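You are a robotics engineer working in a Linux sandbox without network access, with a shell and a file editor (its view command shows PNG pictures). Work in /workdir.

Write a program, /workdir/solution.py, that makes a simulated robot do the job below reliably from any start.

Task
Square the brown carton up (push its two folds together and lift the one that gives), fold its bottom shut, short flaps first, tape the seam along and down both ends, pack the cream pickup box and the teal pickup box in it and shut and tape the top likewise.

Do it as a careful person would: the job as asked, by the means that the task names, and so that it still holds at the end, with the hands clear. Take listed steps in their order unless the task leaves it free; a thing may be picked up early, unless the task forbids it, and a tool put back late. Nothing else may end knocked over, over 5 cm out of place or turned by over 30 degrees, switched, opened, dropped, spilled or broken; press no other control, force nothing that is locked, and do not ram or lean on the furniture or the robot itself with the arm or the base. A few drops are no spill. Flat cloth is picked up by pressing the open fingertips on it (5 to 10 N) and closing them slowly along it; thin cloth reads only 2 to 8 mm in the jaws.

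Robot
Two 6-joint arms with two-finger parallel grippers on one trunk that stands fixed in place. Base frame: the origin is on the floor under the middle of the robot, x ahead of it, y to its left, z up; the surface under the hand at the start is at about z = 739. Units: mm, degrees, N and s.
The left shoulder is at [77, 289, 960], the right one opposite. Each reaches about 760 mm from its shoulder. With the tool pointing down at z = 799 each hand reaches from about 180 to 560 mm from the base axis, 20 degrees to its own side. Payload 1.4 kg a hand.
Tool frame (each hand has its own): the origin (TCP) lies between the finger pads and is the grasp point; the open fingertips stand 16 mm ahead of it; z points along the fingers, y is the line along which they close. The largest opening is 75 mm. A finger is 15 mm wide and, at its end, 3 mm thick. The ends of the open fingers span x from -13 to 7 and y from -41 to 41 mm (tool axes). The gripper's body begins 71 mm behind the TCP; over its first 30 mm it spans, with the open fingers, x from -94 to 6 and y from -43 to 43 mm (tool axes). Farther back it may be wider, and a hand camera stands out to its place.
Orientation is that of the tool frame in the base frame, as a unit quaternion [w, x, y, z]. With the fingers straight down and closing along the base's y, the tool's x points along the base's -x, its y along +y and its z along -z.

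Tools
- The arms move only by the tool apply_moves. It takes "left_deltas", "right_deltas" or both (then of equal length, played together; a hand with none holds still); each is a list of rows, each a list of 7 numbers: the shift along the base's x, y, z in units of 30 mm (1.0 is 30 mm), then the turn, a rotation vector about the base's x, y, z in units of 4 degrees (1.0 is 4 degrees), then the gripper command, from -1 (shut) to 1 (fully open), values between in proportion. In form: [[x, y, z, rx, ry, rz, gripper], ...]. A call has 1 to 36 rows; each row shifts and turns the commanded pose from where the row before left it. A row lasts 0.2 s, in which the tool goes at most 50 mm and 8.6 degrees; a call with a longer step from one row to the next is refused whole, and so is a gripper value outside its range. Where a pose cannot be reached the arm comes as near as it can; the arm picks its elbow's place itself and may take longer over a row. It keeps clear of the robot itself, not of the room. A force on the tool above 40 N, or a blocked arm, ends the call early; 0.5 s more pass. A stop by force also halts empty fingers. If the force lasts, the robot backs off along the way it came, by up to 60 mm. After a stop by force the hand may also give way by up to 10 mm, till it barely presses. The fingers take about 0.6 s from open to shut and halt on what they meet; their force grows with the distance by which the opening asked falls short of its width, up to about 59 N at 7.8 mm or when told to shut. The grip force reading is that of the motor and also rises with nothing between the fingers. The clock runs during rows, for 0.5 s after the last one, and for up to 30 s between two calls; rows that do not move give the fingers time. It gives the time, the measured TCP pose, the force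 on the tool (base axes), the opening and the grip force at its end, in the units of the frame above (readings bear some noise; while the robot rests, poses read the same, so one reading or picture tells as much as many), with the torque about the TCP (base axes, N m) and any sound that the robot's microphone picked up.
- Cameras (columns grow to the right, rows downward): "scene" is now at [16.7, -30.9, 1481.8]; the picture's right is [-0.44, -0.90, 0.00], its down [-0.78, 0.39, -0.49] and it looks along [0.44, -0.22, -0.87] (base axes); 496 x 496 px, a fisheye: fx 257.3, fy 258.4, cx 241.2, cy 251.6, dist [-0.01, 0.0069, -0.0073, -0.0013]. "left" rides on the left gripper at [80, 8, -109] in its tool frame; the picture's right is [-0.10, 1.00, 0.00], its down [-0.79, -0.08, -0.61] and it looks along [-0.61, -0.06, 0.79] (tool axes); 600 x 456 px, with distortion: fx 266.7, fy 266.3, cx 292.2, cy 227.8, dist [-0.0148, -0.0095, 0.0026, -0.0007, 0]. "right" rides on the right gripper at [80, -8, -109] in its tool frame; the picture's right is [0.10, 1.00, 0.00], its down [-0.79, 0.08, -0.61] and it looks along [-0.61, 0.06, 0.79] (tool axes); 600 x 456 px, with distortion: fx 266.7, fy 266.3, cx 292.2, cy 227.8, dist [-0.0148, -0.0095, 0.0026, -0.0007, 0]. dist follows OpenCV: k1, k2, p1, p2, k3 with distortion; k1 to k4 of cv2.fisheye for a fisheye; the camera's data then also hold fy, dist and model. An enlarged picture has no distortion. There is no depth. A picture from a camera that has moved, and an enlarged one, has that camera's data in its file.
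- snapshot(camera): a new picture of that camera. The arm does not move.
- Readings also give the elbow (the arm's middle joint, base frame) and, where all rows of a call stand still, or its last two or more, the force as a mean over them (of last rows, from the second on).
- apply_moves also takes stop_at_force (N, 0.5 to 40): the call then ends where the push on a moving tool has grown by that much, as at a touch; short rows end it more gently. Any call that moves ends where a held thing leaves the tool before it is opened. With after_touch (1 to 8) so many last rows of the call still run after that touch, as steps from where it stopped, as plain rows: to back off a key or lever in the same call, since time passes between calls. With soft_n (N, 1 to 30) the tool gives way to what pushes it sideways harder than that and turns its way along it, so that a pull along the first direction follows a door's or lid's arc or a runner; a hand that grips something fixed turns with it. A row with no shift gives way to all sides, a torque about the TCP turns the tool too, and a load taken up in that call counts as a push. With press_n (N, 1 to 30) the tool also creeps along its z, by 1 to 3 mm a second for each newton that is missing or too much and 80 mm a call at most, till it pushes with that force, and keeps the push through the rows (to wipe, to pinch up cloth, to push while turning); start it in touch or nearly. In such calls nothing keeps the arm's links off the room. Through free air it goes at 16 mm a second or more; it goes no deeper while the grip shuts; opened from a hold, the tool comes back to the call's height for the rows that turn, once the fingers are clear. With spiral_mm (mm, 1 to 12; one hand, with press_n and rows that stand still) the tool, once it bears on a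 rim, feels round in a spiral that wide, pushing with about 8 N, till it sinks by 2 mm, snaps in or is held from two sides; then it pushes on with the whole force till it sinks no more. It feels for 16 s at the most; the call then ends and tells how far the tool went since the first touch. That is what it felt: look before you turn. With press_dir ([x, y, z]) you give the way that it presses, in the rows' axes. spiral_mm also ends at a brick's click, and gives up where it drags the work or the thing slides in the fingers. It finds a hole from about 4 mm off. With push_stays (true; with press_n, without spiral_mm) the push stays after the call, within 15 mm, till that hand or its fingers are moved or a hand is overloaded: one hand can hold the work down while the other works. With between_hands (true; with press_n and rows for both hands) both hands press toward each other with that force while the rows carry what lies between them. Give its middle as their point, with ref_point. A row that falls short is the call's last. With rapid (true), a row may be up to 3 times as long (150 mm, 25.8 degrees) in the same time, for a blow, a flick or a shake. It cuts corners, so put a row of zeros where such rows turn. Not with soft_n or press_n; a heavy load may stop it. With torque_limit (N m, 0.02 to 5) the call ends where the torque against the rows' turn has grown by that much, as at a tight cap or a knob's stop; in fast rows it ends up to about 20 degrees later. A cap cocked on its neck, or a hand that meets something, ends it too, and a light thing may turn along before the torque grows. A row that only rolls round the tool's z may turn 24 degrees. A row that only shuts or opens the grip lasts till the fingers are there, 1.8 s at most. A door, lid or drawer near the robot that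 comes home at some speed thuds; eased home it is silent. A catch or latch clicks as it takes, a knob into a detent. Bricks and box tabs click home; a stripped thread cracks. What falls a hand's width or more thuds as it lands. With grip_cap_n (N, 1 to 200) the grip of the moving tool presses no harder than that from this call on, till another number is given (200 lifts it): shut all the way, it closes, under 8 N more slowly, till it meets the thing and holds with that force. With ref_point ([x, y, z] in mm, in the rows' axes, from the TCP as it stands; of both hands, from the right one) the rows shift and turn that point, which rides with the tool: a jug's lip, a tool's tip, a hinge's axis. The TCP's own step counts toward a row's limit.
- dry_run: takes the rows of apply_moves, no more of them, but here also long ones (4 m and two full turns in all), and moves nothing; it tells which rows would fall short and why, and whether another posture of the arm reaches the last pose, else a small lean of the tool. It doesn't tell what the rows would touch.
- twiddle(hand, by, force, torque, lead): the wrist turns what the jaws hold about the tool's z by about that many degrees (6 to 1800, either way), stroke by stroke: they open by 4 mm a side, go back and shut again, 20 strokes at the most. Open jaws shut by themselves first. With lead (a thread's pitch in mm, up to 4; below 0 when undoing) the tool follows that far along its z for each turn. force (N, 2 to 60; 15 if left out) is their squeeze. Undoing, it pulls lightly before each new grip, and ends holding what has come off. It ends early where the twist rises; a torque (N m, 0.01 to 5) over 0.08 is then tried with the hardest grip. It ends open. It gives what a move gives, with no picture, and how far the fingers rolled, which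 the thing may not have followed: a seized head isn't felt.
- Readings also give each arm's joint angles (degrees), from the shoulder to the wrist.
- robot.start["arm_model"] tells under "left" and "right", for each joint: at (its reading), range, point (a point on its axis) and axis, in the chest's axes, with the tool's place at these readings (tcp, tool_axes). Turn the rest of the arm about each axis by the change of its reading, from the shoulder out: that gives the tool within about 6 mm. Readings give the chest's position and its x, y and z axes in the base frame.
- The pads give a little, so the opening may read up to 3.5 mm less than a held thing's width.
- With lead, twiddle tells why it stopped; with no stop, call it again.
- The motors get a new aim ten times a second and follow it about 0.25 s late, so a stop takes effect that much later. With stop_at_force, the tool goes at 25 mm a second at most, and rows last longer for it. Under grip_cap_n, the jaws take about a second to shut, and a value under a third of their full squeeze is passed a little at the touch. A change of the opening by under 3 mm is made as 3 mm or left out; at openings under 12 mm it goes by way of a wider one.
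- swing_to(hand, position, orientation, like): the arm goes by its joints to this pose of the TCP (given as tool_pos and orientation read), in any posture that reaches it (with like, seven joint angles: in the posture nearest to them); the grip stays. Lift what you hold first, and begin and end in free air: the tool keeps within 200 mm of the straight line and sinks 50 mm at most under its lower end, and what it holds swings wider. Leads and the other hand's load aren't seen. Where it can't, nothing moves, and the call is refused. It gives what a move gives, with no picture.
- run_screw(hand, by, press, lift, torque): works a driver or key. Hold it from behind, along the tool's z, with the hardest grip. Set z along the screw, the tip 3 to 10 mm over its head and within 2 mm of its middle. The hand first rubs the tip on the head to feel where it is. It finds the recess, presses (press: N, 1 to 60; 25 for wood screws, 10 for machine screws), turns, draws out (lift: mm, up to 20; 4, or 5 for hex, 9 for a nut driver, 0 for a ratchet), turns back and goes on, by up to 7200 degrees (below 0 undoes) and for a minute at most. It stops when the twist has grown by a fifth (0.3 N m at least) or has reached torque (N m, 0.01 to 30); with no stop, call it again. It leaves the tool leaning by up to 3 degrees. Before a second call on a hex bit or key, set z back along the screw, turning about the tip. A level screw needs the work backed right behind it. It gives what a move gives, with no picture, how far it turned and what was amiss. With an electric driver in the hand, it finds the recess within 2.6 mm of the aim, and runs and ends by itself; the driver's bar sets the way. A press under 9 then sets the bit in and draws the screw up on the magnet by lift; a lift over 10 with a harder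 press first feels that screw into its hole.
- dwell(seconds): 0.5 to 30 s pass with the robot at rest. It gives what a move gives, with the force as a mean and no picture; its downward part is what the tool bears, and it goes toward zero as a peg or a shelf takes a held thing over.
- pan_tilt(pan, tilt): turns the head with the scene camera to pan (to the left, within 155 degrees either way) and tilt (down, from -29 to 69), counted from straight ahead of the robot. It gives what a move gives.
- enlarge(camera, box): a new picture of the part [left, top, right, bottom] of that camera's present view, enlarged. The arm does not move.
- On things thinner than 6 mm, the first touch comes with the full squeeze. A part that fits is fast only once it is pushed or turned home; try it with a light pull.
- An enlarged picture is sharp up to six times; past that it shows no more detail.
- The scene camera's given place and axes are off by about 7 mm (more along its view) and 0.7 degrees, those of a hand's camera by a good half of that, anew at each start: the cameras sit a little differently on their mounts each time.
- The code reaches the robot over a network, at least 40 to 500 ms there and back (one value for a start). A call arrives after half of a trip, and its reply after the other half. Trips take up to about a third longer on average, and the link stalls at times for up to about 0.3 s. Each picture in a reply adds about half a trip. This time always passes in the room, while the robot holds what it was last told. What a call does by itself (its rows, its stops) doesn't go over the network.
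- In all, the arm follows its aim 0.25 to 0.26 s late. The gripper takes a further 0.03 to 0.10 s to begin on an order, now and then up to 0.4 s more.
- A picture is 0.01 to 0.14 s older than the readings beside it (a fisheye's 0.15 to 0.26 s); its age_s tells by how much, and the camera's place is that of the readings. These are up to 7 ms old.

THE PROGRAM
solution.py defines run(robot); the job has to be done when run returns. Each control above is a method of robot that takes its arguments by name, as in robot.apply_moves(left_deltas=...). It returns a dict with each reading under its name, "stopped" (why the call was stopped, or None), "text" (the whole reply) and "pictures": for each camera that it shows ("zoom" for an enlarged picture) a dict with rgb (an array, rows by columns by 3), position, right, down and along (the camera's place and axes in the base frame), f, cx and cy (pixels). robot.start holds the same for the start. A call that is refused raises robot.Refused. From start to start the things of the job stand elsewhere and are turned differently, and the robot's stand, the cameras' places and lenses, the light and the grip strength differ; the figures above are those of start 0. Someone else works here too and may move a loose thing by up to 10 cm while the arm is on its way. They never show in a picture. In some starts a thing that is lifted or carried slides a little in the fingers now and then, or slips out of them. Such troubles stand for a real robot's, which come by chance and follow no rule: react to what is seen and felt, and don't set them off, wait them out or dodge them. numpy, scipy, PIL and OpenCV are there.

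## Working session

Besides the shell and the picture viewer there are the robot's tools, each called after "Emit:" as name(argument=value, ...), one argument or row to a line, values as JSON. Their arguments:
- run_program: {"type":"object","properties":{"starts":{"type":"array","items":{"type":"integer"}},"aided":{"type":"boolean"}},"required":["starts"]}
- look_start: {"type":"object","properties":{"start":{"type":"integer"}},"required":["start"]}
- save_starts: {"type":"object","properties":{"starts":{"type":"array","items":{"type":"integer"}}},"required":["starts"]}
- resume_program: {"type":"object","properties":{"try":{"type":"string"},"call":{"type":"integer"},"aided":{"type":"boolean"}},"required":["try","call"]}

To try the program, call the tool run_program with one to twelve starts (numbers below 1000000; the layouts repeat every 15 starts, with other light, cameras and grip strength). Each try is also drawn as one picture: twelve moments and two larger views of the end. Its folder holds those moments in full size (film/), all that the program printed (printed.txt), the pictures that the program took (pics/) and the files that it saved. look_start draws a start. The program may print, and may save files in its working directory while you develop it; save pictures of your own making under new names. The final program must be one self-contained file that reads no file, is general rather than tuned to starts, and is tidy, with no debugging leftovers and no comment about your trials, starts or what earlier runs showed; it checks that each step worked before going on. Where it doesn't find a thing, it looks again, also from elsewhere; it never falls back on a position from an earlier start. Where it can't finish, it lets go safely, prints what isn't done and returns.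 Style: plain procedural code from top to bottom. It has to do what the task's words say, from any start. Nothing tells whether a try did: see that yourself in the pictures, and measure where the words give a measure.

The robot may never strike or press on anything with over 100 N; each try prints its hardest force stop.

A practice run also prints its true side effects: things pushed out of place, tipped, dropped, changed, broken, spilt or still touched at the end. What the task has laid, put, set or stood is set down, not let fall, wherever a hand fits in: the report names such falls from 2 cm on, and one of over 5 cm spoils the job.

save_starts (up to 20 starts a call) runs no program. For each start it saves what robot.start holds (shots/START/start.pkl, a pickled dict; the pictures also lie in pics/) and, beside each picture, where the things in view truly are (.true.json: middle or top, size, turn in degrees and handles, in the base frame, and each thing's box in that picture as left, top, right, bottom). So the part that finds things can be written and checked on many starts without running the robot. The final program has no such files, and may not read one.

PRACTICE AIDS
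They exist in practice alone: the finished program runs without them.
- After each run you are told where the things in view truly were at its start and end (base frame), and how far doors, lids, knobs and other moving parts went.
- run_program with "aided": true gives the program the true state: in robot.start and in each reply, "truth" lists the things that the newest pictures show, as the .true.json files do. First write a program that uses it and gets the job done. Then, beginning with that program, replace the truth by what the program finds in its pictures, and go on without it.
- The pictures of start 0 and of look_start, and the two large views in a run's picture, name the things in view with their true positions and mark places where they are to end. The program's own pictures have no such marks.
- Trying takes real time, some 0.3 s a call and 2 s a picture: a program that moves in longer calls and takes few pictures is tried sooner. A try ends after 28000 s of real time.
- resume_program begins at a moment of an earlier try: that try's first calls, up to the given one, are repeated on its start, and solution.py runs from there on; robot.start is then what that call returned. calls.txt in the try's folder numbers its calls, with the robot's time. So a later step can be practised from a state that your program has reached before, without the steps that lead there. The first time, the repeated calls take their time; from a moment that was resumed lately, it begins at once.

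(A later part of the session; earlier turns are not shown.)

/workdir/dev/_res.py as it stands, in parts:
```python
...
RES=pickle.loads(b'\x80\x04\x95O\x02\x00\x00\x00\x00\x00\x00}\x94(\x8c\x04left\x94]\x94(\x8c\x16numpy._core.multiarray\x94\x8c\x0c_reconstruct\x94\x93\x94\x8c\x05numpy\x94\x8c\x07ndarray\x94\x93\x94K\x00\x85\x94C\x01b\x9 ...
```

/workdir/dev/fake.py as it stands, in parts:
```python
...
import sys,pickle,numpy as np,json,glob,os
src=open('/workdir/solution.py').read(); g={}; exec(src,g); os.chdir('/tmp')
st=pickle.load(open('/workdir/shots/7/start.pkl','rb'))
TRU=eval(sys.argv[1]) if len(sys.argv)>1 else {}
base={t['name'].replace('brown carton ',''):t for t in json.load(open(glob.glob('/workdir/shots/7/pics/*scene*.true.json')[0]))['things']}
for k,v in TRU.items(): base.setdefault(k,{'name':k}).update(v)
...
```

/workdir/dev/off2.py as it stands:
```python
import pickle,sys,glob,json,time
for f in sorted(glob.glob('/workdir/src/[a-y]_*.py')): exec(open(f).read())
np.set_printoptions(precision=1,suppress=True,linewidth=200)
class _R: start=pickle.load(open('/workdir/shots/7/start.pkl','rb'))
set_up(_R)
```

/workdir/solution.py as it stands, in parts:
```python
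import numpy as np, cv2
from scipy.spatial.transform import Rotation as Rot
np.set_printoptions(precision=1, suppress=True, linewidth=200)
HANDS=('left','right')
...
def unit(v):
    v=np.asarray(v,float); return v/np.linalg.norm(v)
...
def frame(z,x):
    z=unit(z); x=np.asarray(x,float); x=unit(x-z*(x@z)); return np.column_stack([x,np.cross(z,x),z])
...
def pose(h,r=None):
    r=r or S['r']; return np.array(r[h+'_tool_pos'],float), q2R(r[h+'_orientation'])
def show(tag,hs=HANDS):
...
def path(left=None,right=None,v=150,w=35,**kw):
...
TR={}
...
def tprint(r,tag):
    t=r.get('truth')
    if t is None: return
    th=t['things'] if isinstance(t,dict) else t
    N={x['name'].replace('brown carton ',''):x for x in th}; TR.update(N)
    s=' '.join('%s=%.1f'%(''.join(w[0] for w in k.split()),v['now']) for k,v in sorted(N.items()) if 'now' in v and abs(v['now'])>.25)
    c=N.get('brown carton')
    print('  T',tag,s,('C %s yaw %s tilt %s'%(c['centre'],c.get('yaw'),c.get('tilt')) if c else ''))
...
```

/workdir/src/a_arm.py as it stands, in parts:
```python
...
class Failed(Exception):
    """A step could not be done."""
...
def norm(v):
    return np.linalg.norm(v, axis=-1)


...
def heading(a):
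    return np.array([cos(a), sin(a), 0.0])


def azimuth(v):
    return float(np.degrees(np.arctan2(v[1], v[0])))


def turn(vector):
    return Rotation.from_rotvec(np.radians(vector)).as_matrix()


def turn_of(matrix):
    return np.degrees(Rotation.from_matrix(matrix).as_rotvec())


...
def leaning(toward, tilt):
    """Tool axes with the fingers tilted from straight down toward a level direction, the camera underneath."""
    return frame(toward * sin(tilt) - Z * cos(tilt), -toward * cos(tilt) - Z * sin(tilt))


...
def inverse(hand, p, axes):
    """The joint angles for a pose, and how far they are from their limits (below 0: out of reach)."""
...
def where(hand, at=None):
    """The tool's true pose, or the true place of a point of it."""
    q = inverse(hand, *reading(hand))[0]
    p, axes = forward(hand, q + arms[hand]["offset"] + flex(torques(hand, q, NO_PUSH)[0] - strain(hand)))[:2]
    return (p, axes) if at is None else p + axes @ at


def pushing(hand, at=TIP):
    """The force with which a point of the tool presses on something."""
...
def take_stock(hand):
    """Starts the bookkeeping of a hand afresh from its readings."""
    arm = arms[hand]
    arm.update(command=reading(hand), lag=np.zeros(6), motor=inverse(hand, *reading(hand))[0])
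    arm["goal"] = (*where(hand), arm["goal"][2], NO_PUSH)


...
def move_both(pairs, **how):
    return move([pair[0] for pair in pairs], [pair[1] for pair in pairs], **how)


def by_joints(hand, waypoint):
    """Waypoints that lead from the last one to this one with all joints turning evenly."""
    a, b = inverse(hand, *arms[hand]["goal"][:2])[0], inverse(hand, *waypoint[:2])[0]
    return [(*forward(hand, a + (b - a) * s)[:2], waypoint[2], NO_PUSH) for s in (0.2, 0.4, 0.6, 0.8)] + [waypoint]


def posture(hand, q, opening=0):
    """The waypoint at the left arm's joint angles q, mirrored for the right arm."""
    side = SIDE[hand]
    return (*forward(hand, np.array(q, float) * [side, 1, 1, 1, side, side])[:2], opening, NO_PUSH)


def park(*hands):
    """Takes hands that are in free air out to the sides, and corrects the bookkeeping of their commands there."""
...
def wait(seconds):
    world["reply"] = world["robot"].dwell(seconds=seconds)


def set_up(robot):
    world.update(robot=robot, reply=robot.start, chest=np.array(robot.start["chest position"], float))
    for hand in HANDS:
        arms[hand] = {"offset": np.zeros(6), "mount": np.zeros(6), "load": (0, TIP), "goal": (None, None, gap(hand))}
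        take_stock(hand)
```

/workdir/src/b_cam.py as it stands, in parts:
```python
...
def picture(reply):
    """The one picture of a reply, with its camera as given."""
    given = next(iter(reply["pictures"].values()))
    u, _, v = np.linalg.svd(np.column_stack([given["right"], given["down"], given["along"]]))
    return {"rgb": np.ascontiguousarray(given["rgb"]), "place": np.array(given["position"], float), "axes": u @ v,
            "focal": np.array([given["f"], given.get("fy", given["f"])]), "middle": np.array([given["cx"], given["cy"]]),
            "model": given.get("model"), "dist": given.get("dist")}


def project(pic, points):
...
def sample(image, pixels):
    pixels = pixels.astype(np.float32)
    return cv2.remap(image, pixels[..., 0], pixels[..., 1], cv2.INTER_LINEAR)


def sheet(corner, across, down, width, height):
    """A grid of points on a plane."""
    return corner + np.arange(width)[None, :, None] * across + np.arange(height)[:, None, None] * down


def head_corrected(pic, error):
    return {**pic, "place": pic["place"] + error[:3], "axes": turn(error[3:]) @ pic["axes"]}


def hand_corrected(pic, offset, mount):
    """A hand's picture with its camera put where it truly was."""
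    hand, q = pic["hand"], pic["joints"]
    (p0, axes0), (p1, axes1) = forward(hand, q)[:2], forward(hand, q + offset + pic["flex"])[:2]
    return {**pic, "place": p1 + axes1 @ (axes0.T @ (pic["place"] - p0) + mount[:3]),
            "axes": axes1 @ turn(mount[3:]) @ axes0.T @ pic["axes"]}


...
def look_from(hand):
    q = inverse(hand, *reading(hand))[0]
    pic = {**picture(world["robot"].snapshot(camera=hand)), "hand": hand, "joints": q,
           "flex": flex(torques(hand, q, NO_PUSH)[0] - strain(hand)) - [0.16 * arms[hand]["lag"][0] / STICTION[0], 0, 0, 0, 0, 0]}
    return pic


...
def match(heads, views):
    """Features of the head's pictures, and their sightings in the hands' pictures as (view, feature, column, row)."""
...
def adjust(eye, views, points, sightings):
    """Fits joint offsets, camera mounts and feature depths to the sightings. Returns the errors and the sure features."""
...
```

```bash
cd /workdir/src; cat >> b_cam.py <<'E'
SURVEY = [(-6, 19, 95, 65, -16, -5), (-29, 24, 90, 68, -10, -11), (-21, 26, 104, 50, -28, 22), (-15, 22, 79, 80, 17, 70),
          (-20, 20, 106, 50, 9, 93), (-35, 1, 119, 27, 33, 62), (-13, 7, 129, 26, -6, -19), (-14, 32, 101, 58, -13, -46),
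          (-7, 16, 112, 41, -48, -69), (0, 5, 129, 15, -46, -67)]


def calibrate():
    """Finds the joints' offsets and the cameras' true places from what all three cameras see of the table."""
    world["robot"].pan_tilt(pan=0, tilt=62)
    park(*HANDS)
    world.update({"wide": picture(world["robot"].snapshot(camera="scene")), "head error": np.zeros(6)})
    heads = [look(np.array([540, y, 780]), 340) for y in (200, -220)]
    views = []
    for q in SURVEY:
        move(**{hand: by_joints(hand, posture(hand, q)) for hand in HANDS}, speed=220, rate=42)
        wait(0.5)
        views += [look_from(hand) for hand in HANDS]
    park(*HANDS)
    errors, world["cloud"], counts = adjust(heads[0]["place"], views, *match(heads, views))
    for i, hand in enumerate(HANDS):
        if (counts[i::2] >= 8).sum() < 4:
            raise Failed("the %s hand's camera could not be matched to the head's" % hand)
        arms[hand].update(offset=errors[12 * i:12 * i + 6], mount=errors[12 * i + 6:12 * i + 12])
        arms[hand]["goal"] = (*where(hand), 0, NO_PUSH)
    world["head error"] = errors[24:]
    world["wide"] = head_corrected(world["wide"], errors[24:])


E
cat > ../dev/z.py <<'E'
import pickle,copy,sys,traceback
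np.set_printoptions(precision=1,suppress=True,linewidth=200)
LOG=[]; TR={}; PICS=[]
def _log():
    LOG.append((world['reply']['time'],copy.deepcopy(arms),copy.deepcopy({k:({**v,'rgb':np.zeros((496,1,1),np.uint8)} if k=='wide' else v) for k,v in world.items() if k not in('robot','reply','cloud')}),{k:v for k,v in world['reply'].items() if k not in('pictures','truth')}))
_send=send
def send(rows):
    ok=_send(rows); _log()
    for l in world['reply']['text'].split('\n'):
        if 'short' in l or 'sound' in l or 'heard' in l or 'stopped' in l: print('  !!',l[:170])
    return ok
_move=move
def move(left=None,right=None,**k):
    for h,p in zip(HANDS,(left,right)):
        if p:
            a=arms[h]['goal']; w=(99,)
            for i,b in enumerate(p if isinstance(p,list) else [p]):
                for s in (.5,1):
                    q,m=inverse(h,a[0]+s*(b[0]-a[0]),turn(s*turn_of(b[1]@a[1].T))@a[1])
                    if m<w[0]: w=(round(float(m)),h,i,q.round())
                a=b
            if w[0]<2: print('!!! reach',w,[(f.name,f.lineno) for f in traceback.extract_stack()[-3:-1]])
    return _move(left,right,**k)
_picture=picture
def picture(r):
    t=r.get('truth')
    if t is not None:
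        world['seen']={x['name'].replace('brown carton ',''):x for x in t}; TR.update(world['seen'])
    return _picture(r)
_look=look
def look(at,radius):
    p=_look(at,radius); PICS.append({**p,'truth':world.get('seen'),'time':world['reply']['time'],'hands':{h:(*where(h),gap(h)) for h in HANDS},'by':traceback.extract_stack()[-2].name}); return p
def truth(tag,at,radius=200):
    look(at,radius); N=world.get('seen',{})
    s=' '.join('%s=%.0f'%(''.join(w[0] for w in k.split()),v['now']) for k,v in sorted(N.items()) if 'now' in v and abs(v['now'])>2.5 and k not in('back wall','right wall'))
    c=N.get('brown carton'); print('  T',tag,s,('C %s yaw %s tilt %s'%(np.array(c['centre'],int),c.get('yaw'),c.get('tilt')) if c else ''))
def show(*hs,at=TIP): print('t%.0f'%world['reply']['time'],*[x for h in hs or HANDS for x in (h[0],where(h,at).round(),pushing(h,at).round())],end='')
def resume(robot):
    set_up(robot); arms.update(RES[1]); world.update(RES[2])
    if 'wide' not in world: world['wide']=head_corrected(picture(robot.snapshot(camera='scene')),world['head error'])
def run(robot):
    try: main(robot)
    finally: pickle.dump(LOG,open('log2.pkl','wb')); pickle.dump(PICS,open('pics.pkl','wb'))
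E
cat > ../dev/res2.py <<'E'
exec(open('/workdir/dev/off2.py').read())
import os
d=glob.glob('/workdir/runs/%s*'%sys.argv[1])[0]; n=int(sys.argv[2])
t=[float(l.split()[1]) for l in open(d+'/calls.txt') if l.split() and l.split()[0]==str(n)][0]
if os.path.exists(d+'/log2.pkl'): L=[l for l in pickle.load(open(d+'/log2.pkl','rb')) if l[0]<=t+.11][-1][:3]; L[2].pop('seen',0)
else:
    l=[l for l in pickle.load(open(d+'/log.pkl','rb')) if l[1]['time']<=t+.11][-1]; e=pickle.load(open('/workdir/dev/F.pkl','rb'))['7'][0]; world['reply']=l[1]
    for i,h in enumerate(HANDS):
        arms[h].update(offset=e[12*i:][:6],mount=e[12*i:][6:12],goal=(0,0,float((l[0][h][2]+1)*37.5))); take_stock(h); arms[h]['command']=tuple(l[0][h][:2])
    L=(l[1]['time'],arms,{'head error':e[24:]})
print(d,t,L[0]); open('/workdir/dev/_res.py','w').write('RES=pickle.loads(%r)\n'%pickle.dumps(L))
E
cp /tmp/F.pkl ../dev/
cat > ../dev/mk2.sh <<'E'
#!/bin/bash
cd /workdir/dev; cat ../src/[a-y]_*.py z.py _res.py "$@" > ../solution.py; python3 -m py_compile ../solution.py
E
chmod +x ../dev/mk2.sh
cat > ../dev/fake2.py <<'E'
import sys,pickle,numpy as np,json,glob,os
g={}; exec(compile(open('/workdir/solution.py').read(),'/workdir/solution.py','exec'),g); os.chdir('/tmp')
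st=pickle.load(open('/workdir/shots/7/start.pkl','rb')); st['pictures']={'scene':st['pictures']['scene']}
base={t['name'].replace('brown carton ',''):t for t in json.load(open(glob.glob('/workdir/shots/7/pics/*scene*.true.json')[0]))['things']}
for k,v in (eval(sys.argv[1]) if len(sys.argv)>1 else {}).items(): base.setdefault(k,{'name':k}).update(v)
st['truth']=list(base.values())
class Rb:
    start=st
    def rep(s,**k):
        r=dict(st); r['stopped']=None; r['text']=''
        for h,a in g['arms'].items():
            p,R=g['forward'](h,a['motor'])[:2]; r[h+'_tool_pos']=list(p); r[h+'_orientation']=np.roll(g['Rotation'].from_matrix(R).as_quat(),1)
        return r
    apply_moves=snapshot=enlarge=pan_tilt=dwell=rep
import builtins
g['print']=lambda *a,**k: builtins.print(*a,**k) if a and '!!' in str(a[0]) else None
g['run'](Rb()); print('fake ok')
E
cd ../dev; cat > f1.py <<'E'
def flat_back(P,n,F,t=46,d=40):
    R=frame(n*sin(t)-Z*cos(t),Z); return aim(P,R,0,-Z*F,np.array([-13,0,16])+d*unit([-72,0,-81]))
def main(robot):
    resume(robot); c=np.array([397,27,899.5]); s=heading(28); v=heading(118)
    def both(x,z,t=52): return [aim(c+n*(x-72)+Z*z,leaning(heading(azimuth(n)+k),t),0) for n,k in((-v,0),(v,-28))]
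    def pr(w): show(); truth(w,c)
    move_both([both(-35,95),both(-25,50)])
    for i,w in enumerate(((-12,50),(-5,50),(1,50),(7,50),(13,49),(19,47),(24,44),(29,41),(34,36),(38,31),(42,25,50),(45,19,48),(47,14,46),(48,11,46))):
        move_both([both(*w)],firm=15,speed=60)
        if i%3==1: pr(w)
    wait(15)
    move_both([both(*w) for w in ((42,25,50),(25,60),(-35,95))],speed=60); pr('rel')
    if min(TR[k+' bottom flap']['now'] for k in('front','back'))<35: return
    c[:2]=(np.array(TR['front bottom flap']['pivot'])+TR['back bottom flap']['pivot'])[:2]/2; print(c); n=heading(115); P=c+s*10
    park('left'); move(right=by_joints('right',flat_back(P+Z*90-v*50,n,0))+[flat_back(P+Z*70,n,0)])
    for z,F in ((45,2),(30,6),(15,10),(3,13),(3,17)):
        move(right=flat_back(P+Z*z,n,F),speed=40); show('right'); truth(F,c)
E
python3 res2.py 030 100; ./mk2.sh f1.py; python3 fake2.py "{'front bottom flap':{'pivot':[397,27,900],'now':50},'back bottom flap':{'pivot':[397,27,900],'now':50}}"
```

```text
/workdir/runs/030_start7 137.3 137.1
fake ok
```

Emit:
resume_program(
  try="030_start7",
  call=100,
  aided=true,
)

```text
start 7: the program ran to its end; ended at 187 s after 36 calls; force stops 0; side effects: carton front bottom is still touched; carton back bottom is still touched; picture: runs/037_start7/film.png
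truly, at the start (base frame, mm): cream pickup box middle [253.0, -195.0, 755.0], turned -36.0 degrees; brown carton inside top [299.0, 141.0, 811.0], turned -77.0 degrees; teal pickup box middle [374.0, -220.0, 755.0], turned -57.0 degrees; brown carton left wall middle [331.0, 179.0, 746.0], turned to 2.0 degrees (shut 90.0, open 0.0); brown carton left bottom flap middle [255.0, 162.0, 746.0], turned to 0.0 degrees (shut 90.0, open 0.0); brown carton front bottom flap middle [258.0, 132.0, 740.0], turned to 0.0 degrees (shut 90.0, open 0.0); brown carton left top flap middle [406.0, 197.0, 746.0], turned to 0.0 degrees (shut 90.0, open 0.0); brown carton front top flap middle [417.0, 168.0, 740.0], turned to 0.0 degrees (shut 90.0, open 0.0); brown carton back wall middle [369.0, 14.0, 748.0], turned to 178.0 degrees (shut 90.0, open 0.0); brown carton back bottom flap middle [290.0, -5.0, 748.0], turned to 0.0 degrees (shut 90.0, open 0.0); brown carton back top flap middle [449.0, 32.0, 748.0], turned to 0.0 degrees (shut 90.0, open 0.0); carton leaflet middle [648.0, -24.0, 871.0], turned -101.0 degrees; red tape gun middle [413.0, 458.0, 767.0], turned -29.0 degrees; green jack plug middle [481.0, -459.0, 780.0], turned -93.0 degrees
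truly, at the end (base frame, mm): brown carton middle [379.0, 91.0, 854.0], turned -156.0 degrees; cream pickup box middle [253.0, -195.0, 755.0], turned -36.0 degrees; brown carton inside top [409.0, 26.0, 894.0], turned -156.0 degrees; teal pickup box middle [336.0, -289.0, 755.0], turned -56.0 degrees; brown carton front bottom flap middle [394.0, 59.0, 903.0], turned to 85.6 degrees (shut 90.0, open 0.0); brown carton back bottom flap middle [418.0, -10.0, 903.0], turned to 85.0 degrees (shut 90.0, open 0.0); brown carton left bottom flap middle [466.0, 53.0, 894.0], turned to 92.9 degrees (shut 90.0, open 0.0); brown carton right bottom flap middle [346.0, -4.0, 895.0], turned to 92.0 degrees (shut 90.0, open 0.0); brown carton left wall middle [499.0, 66.0, 854.0], turned to 87.3 degrees (shut 90.0, open 0.0); brown carton back wall middle [433.0, -42.0, 854.0], turned to 92.7 degrees (shut 90.0, open 0.0); brown carton right wall middle [313.0, -18.0, 854.0], turned to 87.3 degrees (shut 90.0, open 0.0); brown carton front top flap middle [380.0, 90.0, 773.0], turned to 2.6 degrees (shut 90.0, open 0.0); brown carton left top flap middle [498.0, 66.0, 777.0], turned to 0.8 degrees (shut 90.0, open 0.0); brown carton back top flap middle [432.0, -41.0, 773.0], turned to 1.4 degrees (shut 90.0, open 0.0); brown carton right top flap middle [313.0, -17.0, 777.0], turned to -0.0 degrees (shut 90.0, open 0.0); carton leaflet middle [648.0, -24.0, 871.0], turned -101.0 degrees
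truly, parts that move: brown carton left wall turns from 90 (shut) to 0 (open) degrees: 2 at the start, 2 to 87.3 on the way, 87.3 at the end; brown carton left bottom flap turns from 90 (shut) to 0 (open) degrees: 0 at the start, 0 to 93 on the way, 92.9 at the end; brown carton front bottom flap turns from 90 (shut) to 0 (open) degrees: 0 at the start, -1.4 to 85.6 on the way, 85.6 at the end; brown carton left top flap turns from 90 (shut) to 0 (open) degrees: 0 at the start, 0 to 0.8 on the way, 0.8 at the end; brown carton front top flap turns from 90 (shut) to 0 (open) degrees: 0 at the start, -1.7 to 8.7 on the way, 2.6 at the end; brown carton back wall turns from 90 (shut) to 0 (open) degrees: 178 at the start, 92.7 to 178 on the way, 92.7 at the end; brown carton back bottom flap turns from 90 (shut) to 0 (open) degrees: 0 at the start, -1 to 85 on the way, 85 at the end; brown carton back top flap turns from 90 (shut) to 0 (open) degrees: 0 at the start, 0 to 3.5 on the way, 1.4 at the end
t143 l [360.  95. 950.] [-1.  2.  2.] r [433. -39. 953.] [-1. -2.  3.]  T (-5, 50) lbf=93 lw=87 rbf=92 C [369  86 861] yaw -152.0 tilt 93
t145 l [368.  87. 943.] [-0. -1.  2.] r [433. -30. 949.] [-2.  1.  1.]  T (13, 49) bbf=10 fbf=8 lbf=93 lw=87 rbf=92 C [382  83 854] yaw -156.0 tilt 90
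t148 l [377.  64. 941.] [ 2. -5. -0.] r [422. -14. 944.] [-4.  3. -0.]  T (29, 41) bbf=30 fbf=33 lbf=93 lw=87 rbf=92 C [382  83 854] yaw -156.0 tilt 90
t150 l [383.  50. 927.] [ 3. -5. -3.] r [412.   6. 925.] [-5.  3. -2.]  T (42, 25, 50) bbf=63 fbf=57 lbf=93 lw=87 rbf=92 C [382  83 854] yaw -156.0 tilt 90
t153 l [386.  42. 916.] [ 3. -3. -3.] r [406.  11. 914.] [-3.  0. -3.]  T (48, 11, 46) bbf=78 btf=4 fbf=73 lbf=93 lw=87 rbf=92 C [383  80 854] yaw -156.0 tilt 90
t171 l [345. 120. 996.] [ 1. -1. -1.] r [448. -64. 991.] [-1. -1.  2.]  T rel bbf=46 fbf=42 lbf=93 lw=87 rbf=92 C [384  82 854] yaw -156.0 tilt 90
[410.5  15.  899.5]
!!! reach (1, 'right', 4, array([22., 49., 48., 87., 46., 86.])) [('run', 493), ('main', 510)]
t183 r [399.  65. 943.] [ 0. -0. -1.]  T 2 bbf=46 fbf=48 ftf=3 lbf=93 lw=87 rbf=92 C [382  86 854] yaw -156.0 tilt 90
t184 r [399.  66. 935.] [-0. -0. -5.]  T 6 bbf=56 fbf=56 ftf=9 lbf=93 lw=87 rbf=92 C [379  93 854] yaw -156.0 tilt 90
t185 r [399.  67. 918.] [-1. -1. -8.]  T 10 bbf=73 fbf=73 ftf=4 lbf=93 lw=87 rbf=92 C [379  92 854] yaw -156.0 tilt 90
t186 r [399.  65. 903.] [-0. -0. -9.]  T 13 bbf=85 fbf=86 ftf=3 lbf=93 lw=87 rbf=92 C [379  91 854] yaw -156.0 tilt 90
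t187 r [401.  66. 905.] [ -0.  -0. -12.]  T 17 bbf=85 fbf=86 ftf=3 lbf=93 lw=87 rbf=92 C [379  91 854] yaw -156.0 tilt 90
```

```bash
cd /workdir/dev
tail -2 ../runs/037*/calls.txt
cat > g0.py <<'E'
def flat_back(P,n,F,t=46,d=40):
    R=frame(n*sin(t)-Z*cos(t),Z); return aim(P,R,0,-Z*F,np.array([-13,0,16])+d*unit([-72,0,-81]))
GA=frame(np.array([sin(15),0,-cos(15)]),X); GRIP=np.array([48,0,-8.]); ROL=GA.T@([233,-33,0]-GRIP); COM=GA.T@([100,15,-3]-GRIP)
def gun(P,s,lean,F=(0,0,0)):
    v=np.cross(Z,s); return aim(P,turn(v*lean)@np.column_stack([-Z,-s,v])@GA,0,np.array(F,float),ROL)
def takegun(H,yaw):
    G=turn(Z*yaw); p=H+G@GRIP; R=G@GA; O=np.zeros(3)
    move(left=by_joints('left',aim(p+Z*110,R,52,at=O))); move(left=aim(p,R,52,at=O),speed=70); move(left=[aim(p,R,0,at=O)]*5)
    arms['left']['load']=(5.1,COM); move(left=aim(p+Z*170,R,0,at=O),speed=80); print('gap',gap('left'))
E
cat > f2.py <<'E'
def main(robot):
    resume(robot); c=np.array([409,26,903.]); s=heading(26); v=heading(116)
    takegun(np.array(HH),-29)
    def g(x,z,lean,fx=0,fz=0): return gun(c+s*x+Z*z,s,lean,s*fx-Z*fz)
    def pr(w): show('left',at=ROL); truth(w,c-s*40,170)
    move(left=by_joints('left',gun(c-s*60+v*170+Z*60,s,20))+[g(-140,50,10)],speed=120); pr('above')
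    move(left=g(-135,-50,0),speed=80); pr('before')
    for w in ((-116,-50,0,3),(-116,-25,0,3),(-116,0,0,3),(-110,14,0,2,2),(-95,18,0,0,4),(-80,12,0,0,8)):
        move(left=g(*w),speed=40); pr(w)
E
HH=$(python3 -c "
import json,glob
print([t['handles'][0] for t in json.load(open(glob.glob('/workdir/shots/7/pics/*scene*.true.json')[0]))['things'] if 'gun' in t['name']][0])"); echo "HH=$HH" >> g0.py
python3 res2.py 037 136; ./mk2.sh g0.py f2.py; python3 fake2.py
```

```text
135 186.7 s apply_moves
136 186.8 s enlarge
/workdir/runs/037_start7 186.8 186.7
fake ok
```

Emit:
resume_program(
  try="037_start7",
  call=136,
  aided=true,
)

```text
start 7: the program ran to its end; ended at 217 s after 21 calls; force stops 0; side effects: carton front bottom is still touched; carton back bottom is still touched; picture: runs/038_start7/film.png
truly, at the start (base frame, mm): cream pickup box middle [253.0, -195.0, 755.0], turned -36.0 degrees; brown carton inside top [299.0, 141.0, 811.0], turned -77.0 degrees; teal pickup box middle [374.0, -220.0, 755.0], turned -57.0 degrees; brown carton left wall middle [331.0, 179.0, 746.0], turned to 2.0 degrees (shut 90.0, open 0.0); brown carton left bottom flap middle [255.0, 162.0, 746.0], turned to 0.0 degrees (shut 90.0, open 0.0); brown carton front bottom flap middle [258.0, 132.0, 740.0], turned to 0.0 degrees (shut 90.0, open 0.0); brown carton left top flap middle [406.0, 197.0, 746.0], turned to 0.0 degrees (shut 90.0, open 0.0); brown carton front top flap middle [417.0, 168.0, 740.0], turned to 0.0 degrees (shut 90.0, open 0.0); brown carton back wall middle [369.0, 14.0, 748.0], turned to 178.0 degrees (shut 90.0, open 0.0); brown carton back bottom flap middle [290.0, -5.0, 748.0], turned to 0.0 degrees (shut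 90.0, open 0.0); brown carton back top flap middle [449.0, 32.0, 748.0], turned to 0.0 degrees (shut 90.0, open 0.0); carton leaflet middle [648.0, -24.0, 871.0], turned -101.0 degrees; red tape gun middle [413.0, 458.0, 767.0], turned -29.0 degrees; green jack plug middle [481.0, -459.0, 780.0], turned -93.0 degrees
truly, at the end (base frame, mm): brown carton middle [379.0, 91.0, 854.0], turned -156.0 degrees; cream pickup box middle [253.0, -195.0, 755.0], turned -36.0 degrees; teal pickup box middle [336.0, -289.0, 755.0], turned -56.0 degrees; brown carton front bottom flap middle [394.0, 59.0, 903.0], turned to 85.9 degrees (shut 90.0, open 0.0); brown carton back bottom flap middle [418.0, -10.0, 903.0], turned to 85.1 degrees (shut 90.0, open 0.0); brown carton left bottom flap middle [466.0, 53.0, 894.0], turned to 92.9 degrees (shut 90.0, open 0.0); brown carton right bottom flap middle [346.0, -4.0, 895.0], turned to 92.0 degrees (shut 90.0, open 0.0); brown carton left wall middle [499.0, 66.0, 854.0], turned to 87.3 degrees (shut 90.0, open 0.0); brown carton back wall middle [433.0, -42.0, 854.0], turned to 92.7 degrees (shut 90.0, open 0.0); brown carton right wall middle [313.0, -18.0, 854.0], turned to 87.3 degrees (shut 90.0, open 0.0); brown carton front top flap middle [380.0, 90.0, 773.0], turned to 2.6 degrees (shut 90.0, open 0.0); brown carton left top flap middle [498.0, 66.0, 777.0], turned to 0.8 degrees (shut 90.0, open 0.0); brown carton back top flap middle [432.0, -41.0, 773.0], turned to 1.4 degrees (shut 90.0, open 0.0); brown carton right top flap middle [313.0, -17.0, 777.0], turned to -0.0 degrees (shut 90.0, open 0.0); carton leaflet middle [648.0, -24.0, 871.0], turned -101.0 degrees; red tape gun middle [440.0, 447.0, 767.0], turned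 -21.0 degrees
truly, parts that move: brown carton left wall turns from 90 (shut) to 0 (open) degrees: 2 at the start, 2 to 87.3 on the way, 87.3 at the end; brown carton left bottom flap turns from 90 (shut) to 0 (open) degrees: 0 at the start, 0 to 93 on the way, 92.9 at the end; brown carton front bottom flap turns from 90 (shut) to 0 (open) degrees: 0 at the start, -1.4 to 85.9 on the way, 85.9 at the end; brown carton left top flap turns from 90 (shut) to 0 (open) degrees: 0 at the start, 0 to 0.8 on the way, 0.8 at the end; brown carton front top flap turns from 90 (shut) to 0 (open) degrees: 0 at the start, -1.7 to 8.7 on the way, 2.6 at the end; brown carton back wall turns from 90 (shut) to 0 (open) degrees: 178 at the start, 92.7 to 178 on the way, 92.7 at the end; brown carton back bottom flap turns from 90 (shut) to 0 (open) degrees: 0 at the start, -1 to 85.1 on the way, 85.1 at the end; brown carton back top flap turns from 90 (shut) to 0 (open) degrees: 0 at the start, 0 to 3.5 on the way, 1.4 at the end
gap 0.0
t208 l [ 300.  -66. 1000.] [ 1. -1. -5.]  T above bbf=85 fbf=86 ftf=3 lbf=93 lw=87 rbf=92 C [379  91 854] yaw -156.0 tilt 90
t210 l [311. -71. 905.] [ 1. -1. -5.]  T before bbf=85 fbf=86 ftf=3 lbf=93 lw=87 rbf=92 C [379  91 854] yaw -156.0 tilt 90
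t211 l [360. -45. 915.] [ 2. -1. -6.]  T (-116, -50, 0, 3) bbf=85 fbf=86 ftf=3 lbf=93 lw=87 rbf=92 C [379  91 854] yaw -156.0 tilt 90
t212 l [362. -42. 942.] [ 2. -1. -5.]  T (-116, -25, 0, 3) bbf=85 fbf=86 ftf=3 lbf=93 lw=87 rbf=92 C [379  91 854] yaw -156.0 tilt 90
t214 l [361. -40. 966.] [ 1. -0. -5.]  T (-116, 0, 0, 3) bbf=85 fbf=86 ftf=3 lbf=93 lw=87 rbf=92 C [379  91 854] yaw -156.0 tilt 90
t215 l [347. -33. 961.] [ 2. -1. -7.]  T (-110, 14, 0, 2, 2) bbf=85 fbf=86 ftf=3 lbf=93 lw=87 rbf=92 C [379  91 854] yaw -156.0 tilt 90
t216 l [324. -26. 930.] [ 1. -0. -5.]  T (-95, 18, 0, 0, 4) bbf=85 fbf=86 ftf=3 lbf=93 lw=87 rbf=92 C [379  91 854] yaw -156.0 tilt 90
t217 l [313.   4. 888.] [ 0.  1. -5.]  T (-80, 12, 0, 0, 8) bbf=85 fbf=86 ftf=3 lbf=93 lw=87 rbf=92 C [379  91 854] yaw -156.0 tilt 90
```

```bash
cd /workdir; cat > dev/m2.py <<'E'
import sys,pickle,glob,cv2,numpy as np
d=sorted(glob.glob('/workdir/runs/%s*'%sys.argv[1]))[-1]; P=pickle.load(open(d+'/pics.pkl','rb')); cols,w=int(sys.argv[2]),int(sys.argv[3])
I=[int(i) for i in sys.argv[4:]] or range(len(P)); o=[]
for i in I:
    im=cv2.resize(P[i]['rgb'][:,:,::-1],(w,w),interpolation=cv2.INTER_AREA); cv2.putText(im,'%d t%.0f %s'%(i%len(P),P[i]['time'],P[i]['by']),(3,14),0,.5,(0,255,255)); o.append(im)
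o+=[o[0]*0]*(-len(o)%cols); cv2.imwrite('/workdir/m.png',np.vstack([np.hstack(o[i:i+cols]) for i in range(0,len(o),cols)])); print(d,len(P))
E
python3 dev/m2.py 0 4 360
```

```text
/workdir/runs/038_start7 8
```

View /workdir/m.png

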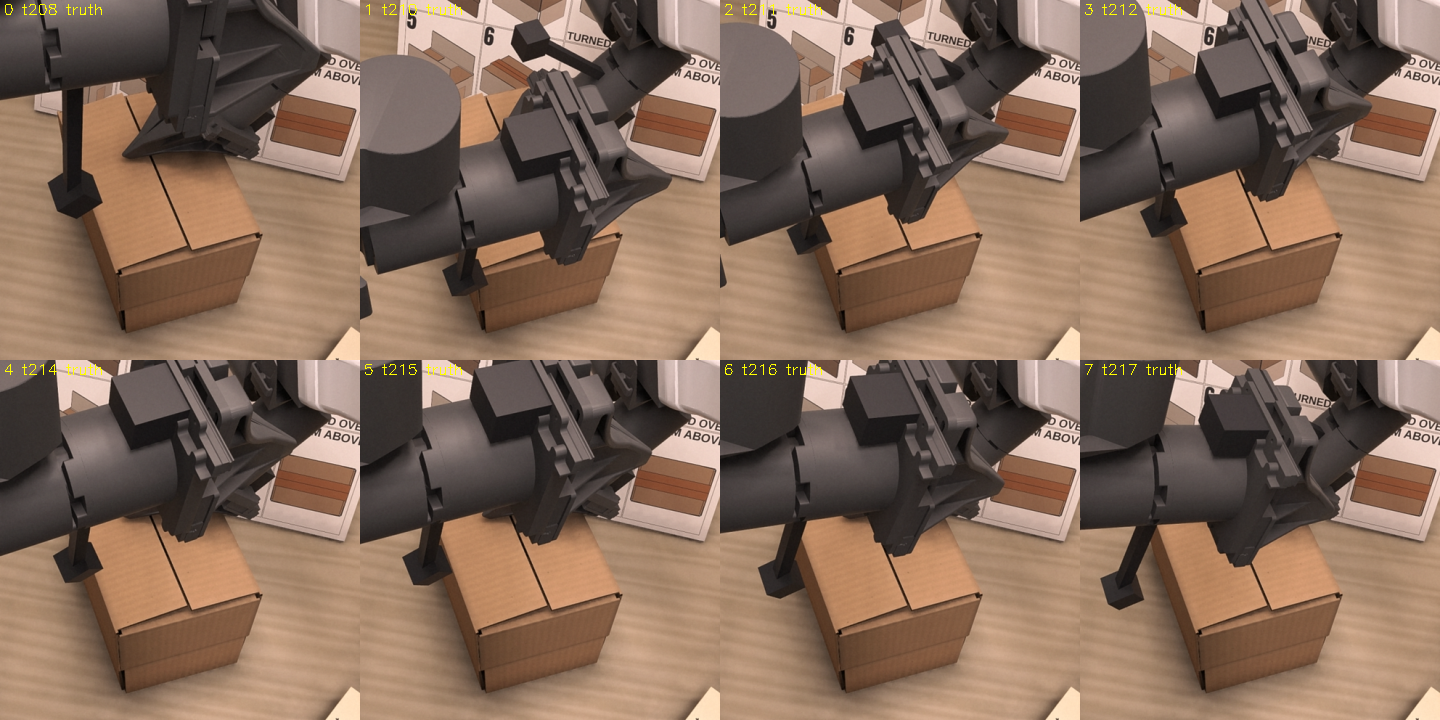

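```bash
cd /workdir/dev; cat > lg2.py <<'E'
exec(open('/workdir/dev/off2.py').read())
d=sorted(glob.glob('/workdir/runs/%s*'%sys.argv[1]))[-1]; t0,t1=map(float,sys.argv[2:4])
for t,a,w,r in pickle.load(open(d+'/log2.pkl','rb')):
    if t0<=t<=t1:
        arms.update(a); world['reply']=r
        print(t,*[x for h in (sys.argv[4:] or HANDS) for x in (h[0],where(h,TIP).round(),'err',(where(h)[0]-a[h]['goal'][0]).round(),'F',pushing(h).round(),gap(h))])
E
python3 lg2.py 038 0 203 left; tail -1 g0.py; python3 - <<'E'
s=open('g0.py').read()
s=s.replace("""def takegun(H,yaw):
    G=turn(Z*yaw); p=H+G@GRIP; R=G@GA; O=np.zeros(3)
    move(left=by_joints('left',aim(p+Z*110,R,52,at=O))); move""","""def takegun(H,yaw):
    for i in range(3):
        G=turn(Z*yaw); p=H+G@GRIP; R=G@GA; O=np.zeros(3)
        move(left=by_joints('left',aim(p+Z*(110-25*i),R,52,at=O))); look_from('left'); g=TR['red tape gun']; H=np.array(g['handles'][0]); yaw=g['yaw']; print(H,yaw)
    G=turn(Z*yaw); p=H+G@GRIP; R=G@GA; move(left=aim(p+Z*60,R,52,at=O)); move""")
open('g0.py','w').write(s)
E
./mk2.sh g0.py f2.py; python3 fake2.py
```

```text
191.4 l [365. 461. 852.] err [-1. -3. -1.] F [-0.  0.  1.] 52.2
193.6 l [401. 477. 781.] err [32. 12. 38.] F [  3.   0. -13.] 51.8
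195.5 l [377. 475. 752.] err [10. 11.  9.] F [ 1. -1. -5.] 0.0
198.5 l [383. 467. 935.] err [15.  3. 22.] F [ 0.  0. -7.] 0.0
HH=[323.0, 488.0, 767.0]
fake ok
```

Emit:
resume_program(
  try="037_start7",
  call=136,
  aided=true,
)

```text
start 7: the program ran to its end; ended at 221 s after 27 calls; force stops 0; side effects: carton front bottom is still touched; carton back bottom is still touched; picture: runs/039_start7/film.png
truly, at the start (base frame, mm): cream pickup box middle [253.0, -195.0, 755.0], turned -36.0 degrees; brown carton inside top [299.0, 141.0, 811.0], turned -77.0 degrees; teal pickup box middle [374.0, -220.0, 755.0], turned -57.0 degrees; brown carton left wall middle [331.0, 179.0, 746.0], turned to 2.0 degrees (shut 90.0, open 0.0); brown carton left bottom flap middle [255.0, 162.0, 746.0], turned to 0.0 degrees (shut 90.0, open 0.0); brown carton front bottom flap middle [258.0, 132.0, 740.0], turned to 0.0 degrees (shut 90.0, open 0.0); brown carton left top flap middle [406.0, 197.0, 746.0], turned to 0.0 degrees (shut 90.0, open 0.0); brown carton front top flap middle [417.0, 168.0, 740.0], turned to 0.0 degrees (shut 90.0, open 0.0); brown carton back wall middle [369.0, 14.0, 748.0], turned to 178.0 degrees (shut 90.0, open 0.0); brown carton back bottom flap middle [290.0, -5.0, 748.0], turned to 0.0 degrees (shut 90.0, open 0.0); brown carton back top flap middle [449.0, 32.0, 748.0], turned to 0.0 degrees (shut 90.0, open 0.0); carton leaflet middle [648.0, -24.0, 871.0], turned -101.0 degrees; red tape gun middle [413.0, 458.0, 767.0], turned -29.0 degrees; green jack plug middle [481.0, -459.0, 780.0], turned -93.0 degrees
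truly, at the end (base frame, mm): brown carton middle [379.0, 91.0, 854.0], turned -156.0 degrees; cream pickup box middle [253.0, -195.0, 755.0], turned -36.0 degrees; teal pickup box middle [336.0, -289.0, 755.0], turned -56.0 degrees; brown carton front bottom flap middle [394.0, 59.0, 903.0], turned to 85.9 degrees (shut 90.0, open 0.0); brown carton back bottom flap middle [418.0, -10.0, 903.0], turned to 85.1 degrees (shut 90.0, open 0.0); brown carton left bottom flap middle [466.0, 53.0, 894.0], turned to 92.9 degrees (shut 90.0, open 0.0); brown carton right bottom flap middle [346.0, -4.0, 895.0], turned to 92.0 degrees (shut 90.0, open 0.0); brown carton left wall middle [499.0, 66.0, 854.0], turned to 87.3 degrees (shut 90.0, open 0.0); brown carton back wall middle [433.0, -42.0, 854.0], turned to 92.7 degrees (shut 90.0, open 0.0); brown carton right wall middle [313.0, -18.0, 854.0], turned to 87.3 degrees (shut 90.0, open 0.0); brown carton front top flap middle [380.0, 90.0, 773.0], turned to 2.6 degrees (shut 90.0, open 0.0); brown carton back top flap middle [432.0, -41.0, 773.0], turned to 1.4 degrees (shut 90.0, open 0.0); brown carton right top flap middle [313.0, -17.0, 777.0], turned to -0.0 degrees (shut 90.0, open 0.0); carton leaflet middle [648.0, -24.0, 871.0], turned -101.0 degrees; red tape gun middle [452.0, 467.0, 767.0], turned -33.0 degrees
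truly, parts that move: brown carton left wall turns from 90 (shut) to 0 (open) degrees: 2 at the start, 2 to 87.3 on the way, 87.3 at the end; brown carton left bottom flap turns from 90 (shut) to 0 (open) degrees: 0 at the start, 0 to 92.9 on the way, 92.9 at the end; brown carton front bottom flap turns from 90 (shut) to 0 (open) degrees: 0 at the start, 0 to 85.9 on the way, 85.9 at the end; brown carton left top flap turns from 90 (shut) to 0 (open) degrees: 0 at the start, 0 to 0.8 on the way, 0.8 at the end; brown carton front top flap turns from 90 (shut) to 0 (open) degrees: 0 at the start, 0 to 2.6 on the way, 2.6 at the end; brown carton back wall turns from 90 (shut) to 0 (open) degrees: 178 at the start, 92.7 to 178 on the way, 92.7 at the end; brown carton back bottom flap turns from 90 (shut) to 0 (open) degrees: 0 at the start, 0 to 85.1 on the way, 85.1 at the end; brown carton back top flap turns from 90 (shut) to 0 (open) degrees: 0 at the start, 0 to 1.5 on the way, 1.4 at the end
[324. 489. 767.] -29.0
[324. 489. 767.] -29.0
[324. 489. 767.] -29.0
gap 0.0
t211 l [ 301.  -65. 1001.] [ 1. -1. -5.]  T above bbf=85 fbf=86 ftf=3 lbf=93 lw=87 rbf=92 C [379  91 854] yaw -156.0 tilt 90
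t213 l [309. -71. 905.] [ 2. -1. -6.]  T before bbf=85 fbf=86 ftf=3 lbf=93 lw=87 rbf=92 C [379  91 854] yaw -156.0 tilt 90
t214 l [360. -43. 912.] [ 2. -1. -5.]  T (-116, -50, 0, 3) bbf=85 fbf=86 ftf=3 lbf=93 lw=87 rbf=92 C [379  91 854] yaw -156.0 tilt 90
t216 l [362. -42. 943.] [ 2. -1. -6.]  T (-116, -25, 0, 3) bbf=85 fbf=86 ftf=3 lbf=93 lw=87 rbf=92 C [379  91 854] yaw -156.0 tilt 90
t217 l [362. -40. 967.] [ 2. -1. -5.]  T (-116, 0, 0, 3) bbf=85 fbf=86 ftf=3 lbf=93 lw=87 rbf=92 C [379  91 854] yaw -156.0 tilt 90
t218 l [347. -31. 960.] [ 2. -2. -7.]  T (-110, 14, 0, 2, 2) bbf=85 fbf=86 ftf=3 lbf=93 lw=87 rbf=92 C [379  91 854] yaw -156.0 tilt 90
t220 l [323. -25. 931.] [ 1. -1. -6.]  T (-95, 18, 0, 0, 4) bbf=85 fbf=86 ftf=3 lbf=93 lw=87 rbf=92 C [379  91 854] yaw -156.0 tilt 90
t221 l [314.   1. 888.] [ 0.  1. -5.]  T (-80, 12, 0, 0, 8) bbf=85 fbf=86 ftf=3 lbf=93 lw=87 rbf=92 C [379  91 854] yaw -156.0 tilt 90
```

```bash
cd /workdir; python3 dev/m2.py 0 4 360
```

```text
/workdir/runs/039_start7 8
```

View /workdir/m.png

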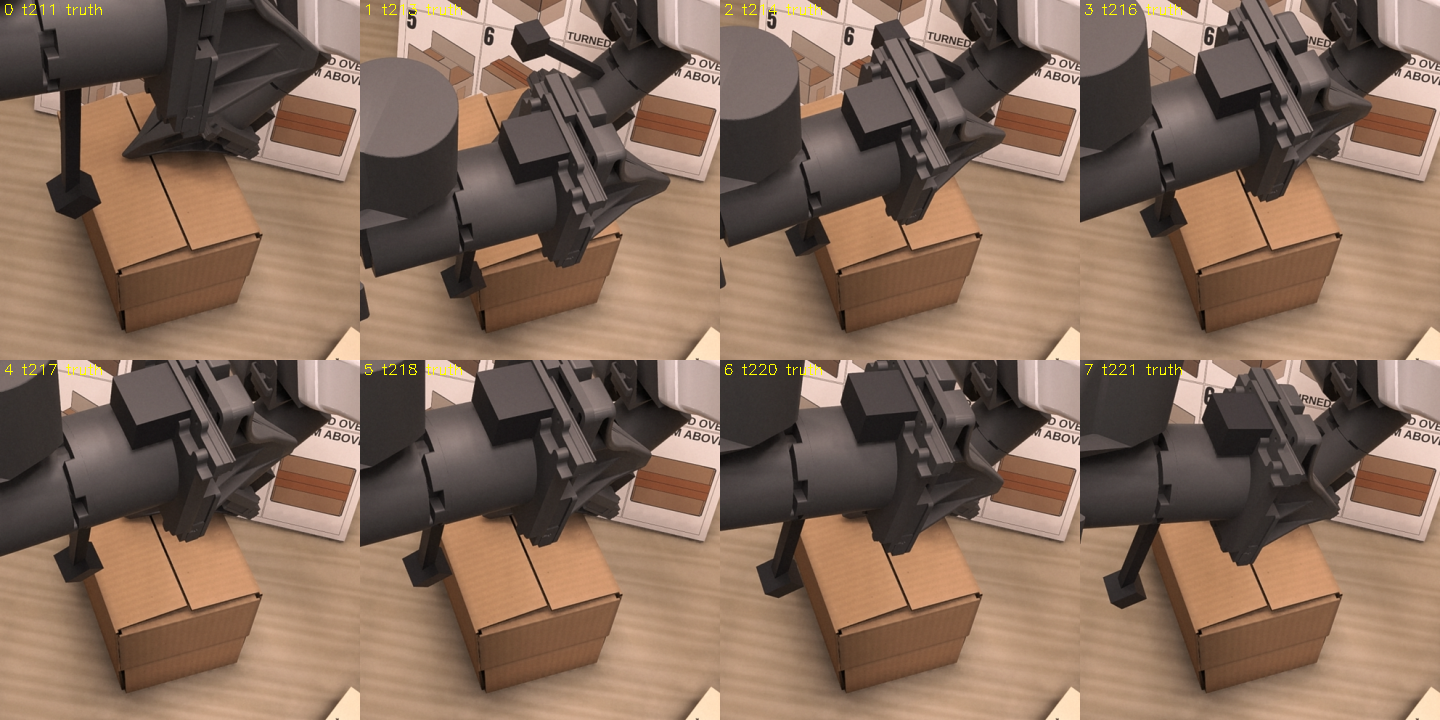

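```bash
cd /workdir/dev; python3 lg2.py 039 0 201 left; cat > /tmp/a.py <<'E'
exec(open('/workdir/dev/off2.py').read())
L=pickle.load(open('/workdir/runs/039_start7/log2.pkl','rb')); f=sorted(glob.glob('/workdir/runs/039_start7/pics/*left.png'))[-1]
t,a,w,r=L[2]; arms.update(a); world['reply']=r
j=json.load(open(f[:-4]+'.json')); j['rgb']=cv2.imread(f)
class R: snapshot=lambda camera: {'pictures':{'left':j}}
world['robot']=R; p0=look_from('left'); p=hand_corrected(p0,a['left']['offset'],a['left']['mount']); im=p['rgb']; print(p0['joints'])
G=turn(Z*-29); H=np.array([324,489,767.])
for pp,col in((p,(0,255,0)),(p0,(255,0,0))):
  for x in ([0,0,16],[65,0,16],[-65,0,16],[127,27,25],[233,-33,25]): cv2.circle(im,project(pp,H+G@x).astype(int).tolist(),3,col,-1)
cv2.imwrite('/workdir/m.png',im)
E
python3 /tmp/a.py
```

```text
191.4 l [365. 462. 853.] err [-1. -2. -0.] F [ 0.  0. -0.] 52.2
193.1 l [366. 465. 828.] err [-1. -0.  0.] F [ 0.  0. -1.] 52.2
194.7 l [366. 465. 803.] err [-1. -0.  0.] F [ 0.  0. -1.] 52.2
195.6 l [366. 465. 803.] err [-1. -0. -0.] F [ 0.  0. -0.] 52.2
197.2 l [401. 477. 781.] err [31. 12. 38.] F [  3.   0. -13.] 51.8
199.1 l [405. 481. 781.] err [35. 15. 37.] F [  2.   0. -13.] 0.0
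[  39.7   19.8  123.    27.5  -12.5 -110.6]
```

View /workdir/m.png

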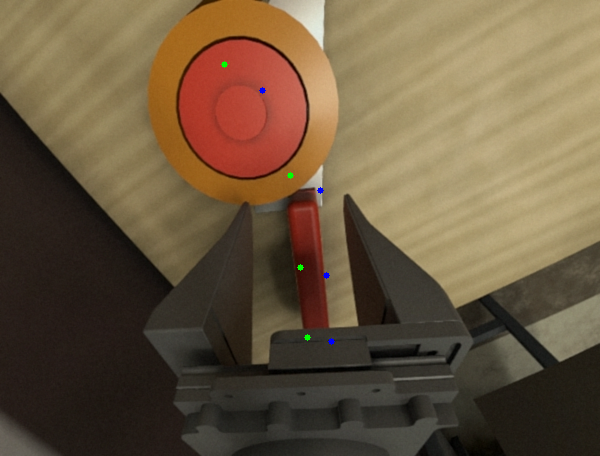

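```bash
cd /workdir/dev; cat > /tmp/a.py <<'E'
exec(open('/workdir/dev/off2.py').read())
DATA=pickle.load(open('/tmp/DATA.pkl','rb')); F=pickle.load(open('F.pkl','rb')); out=[]
for s in ('7','13'):
    st,D=pickle.load(open('/workdir/runs/036_start%s/cal.pkl'%s,'rb')); g=[t for t in D[1]['truth'] if 'gun' in t['name']][0]; e=F[s][0]; print(g)
    G=turn(Z*g['yaw']); H=np.array(g['handles'][0]); heads,views=DATA[s][:2]
    V=[hand_corrected(v,e[:6],e[6:12]) for v in views[::2]]; V.sort(key=lambda v:norm(project(v,H+G@[110,0,0])-[300,110])); row=[]
    for p in [head_corrected(heads[0],e[24:])]+V[:2]:
        im=sample(p['rgb'],project(p,sheet(H+G@[-80,100,25],G[:,0]*.7,-G[:,1]*.7,500,250)))[:,:,::-1].copy()
        for u,w,r in((0,0,2),(65,0,2),(-65,0,2),(127,27,53),(233,-33,12)): cv2.circle(im,(int((u+80)/.7),int((100-w)/.7)),int(r/.7),(0,255,0),1)
        row.append(im)
    out.append(np.hstack(row))
cv2.imwrite('/workdir/m.png',np.vstack(out))
E
python3 /tmp/a.py
```

```text
{'name': 'red tape gun', 'centre': [413.0, 458.0, 767.0], 'size': [307.0, 125.0, 58.0], 'yaw': -29.0, 'tilt': 0, 'foot_top_z': [738.0, 796.0], 'handles': [[323.0, 488.0, 767.0]]}
{'name': 'red tape gun', 'centre': [407.0, 404.0, 762.0], 'size': [307.0, 125.0, 58.0], 'yaw': -18.0, 'tilt': 0, 'foot_top_z': [733.0, 791.0], 'handles': [[313.0, 416.0, 762.0]]}
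```

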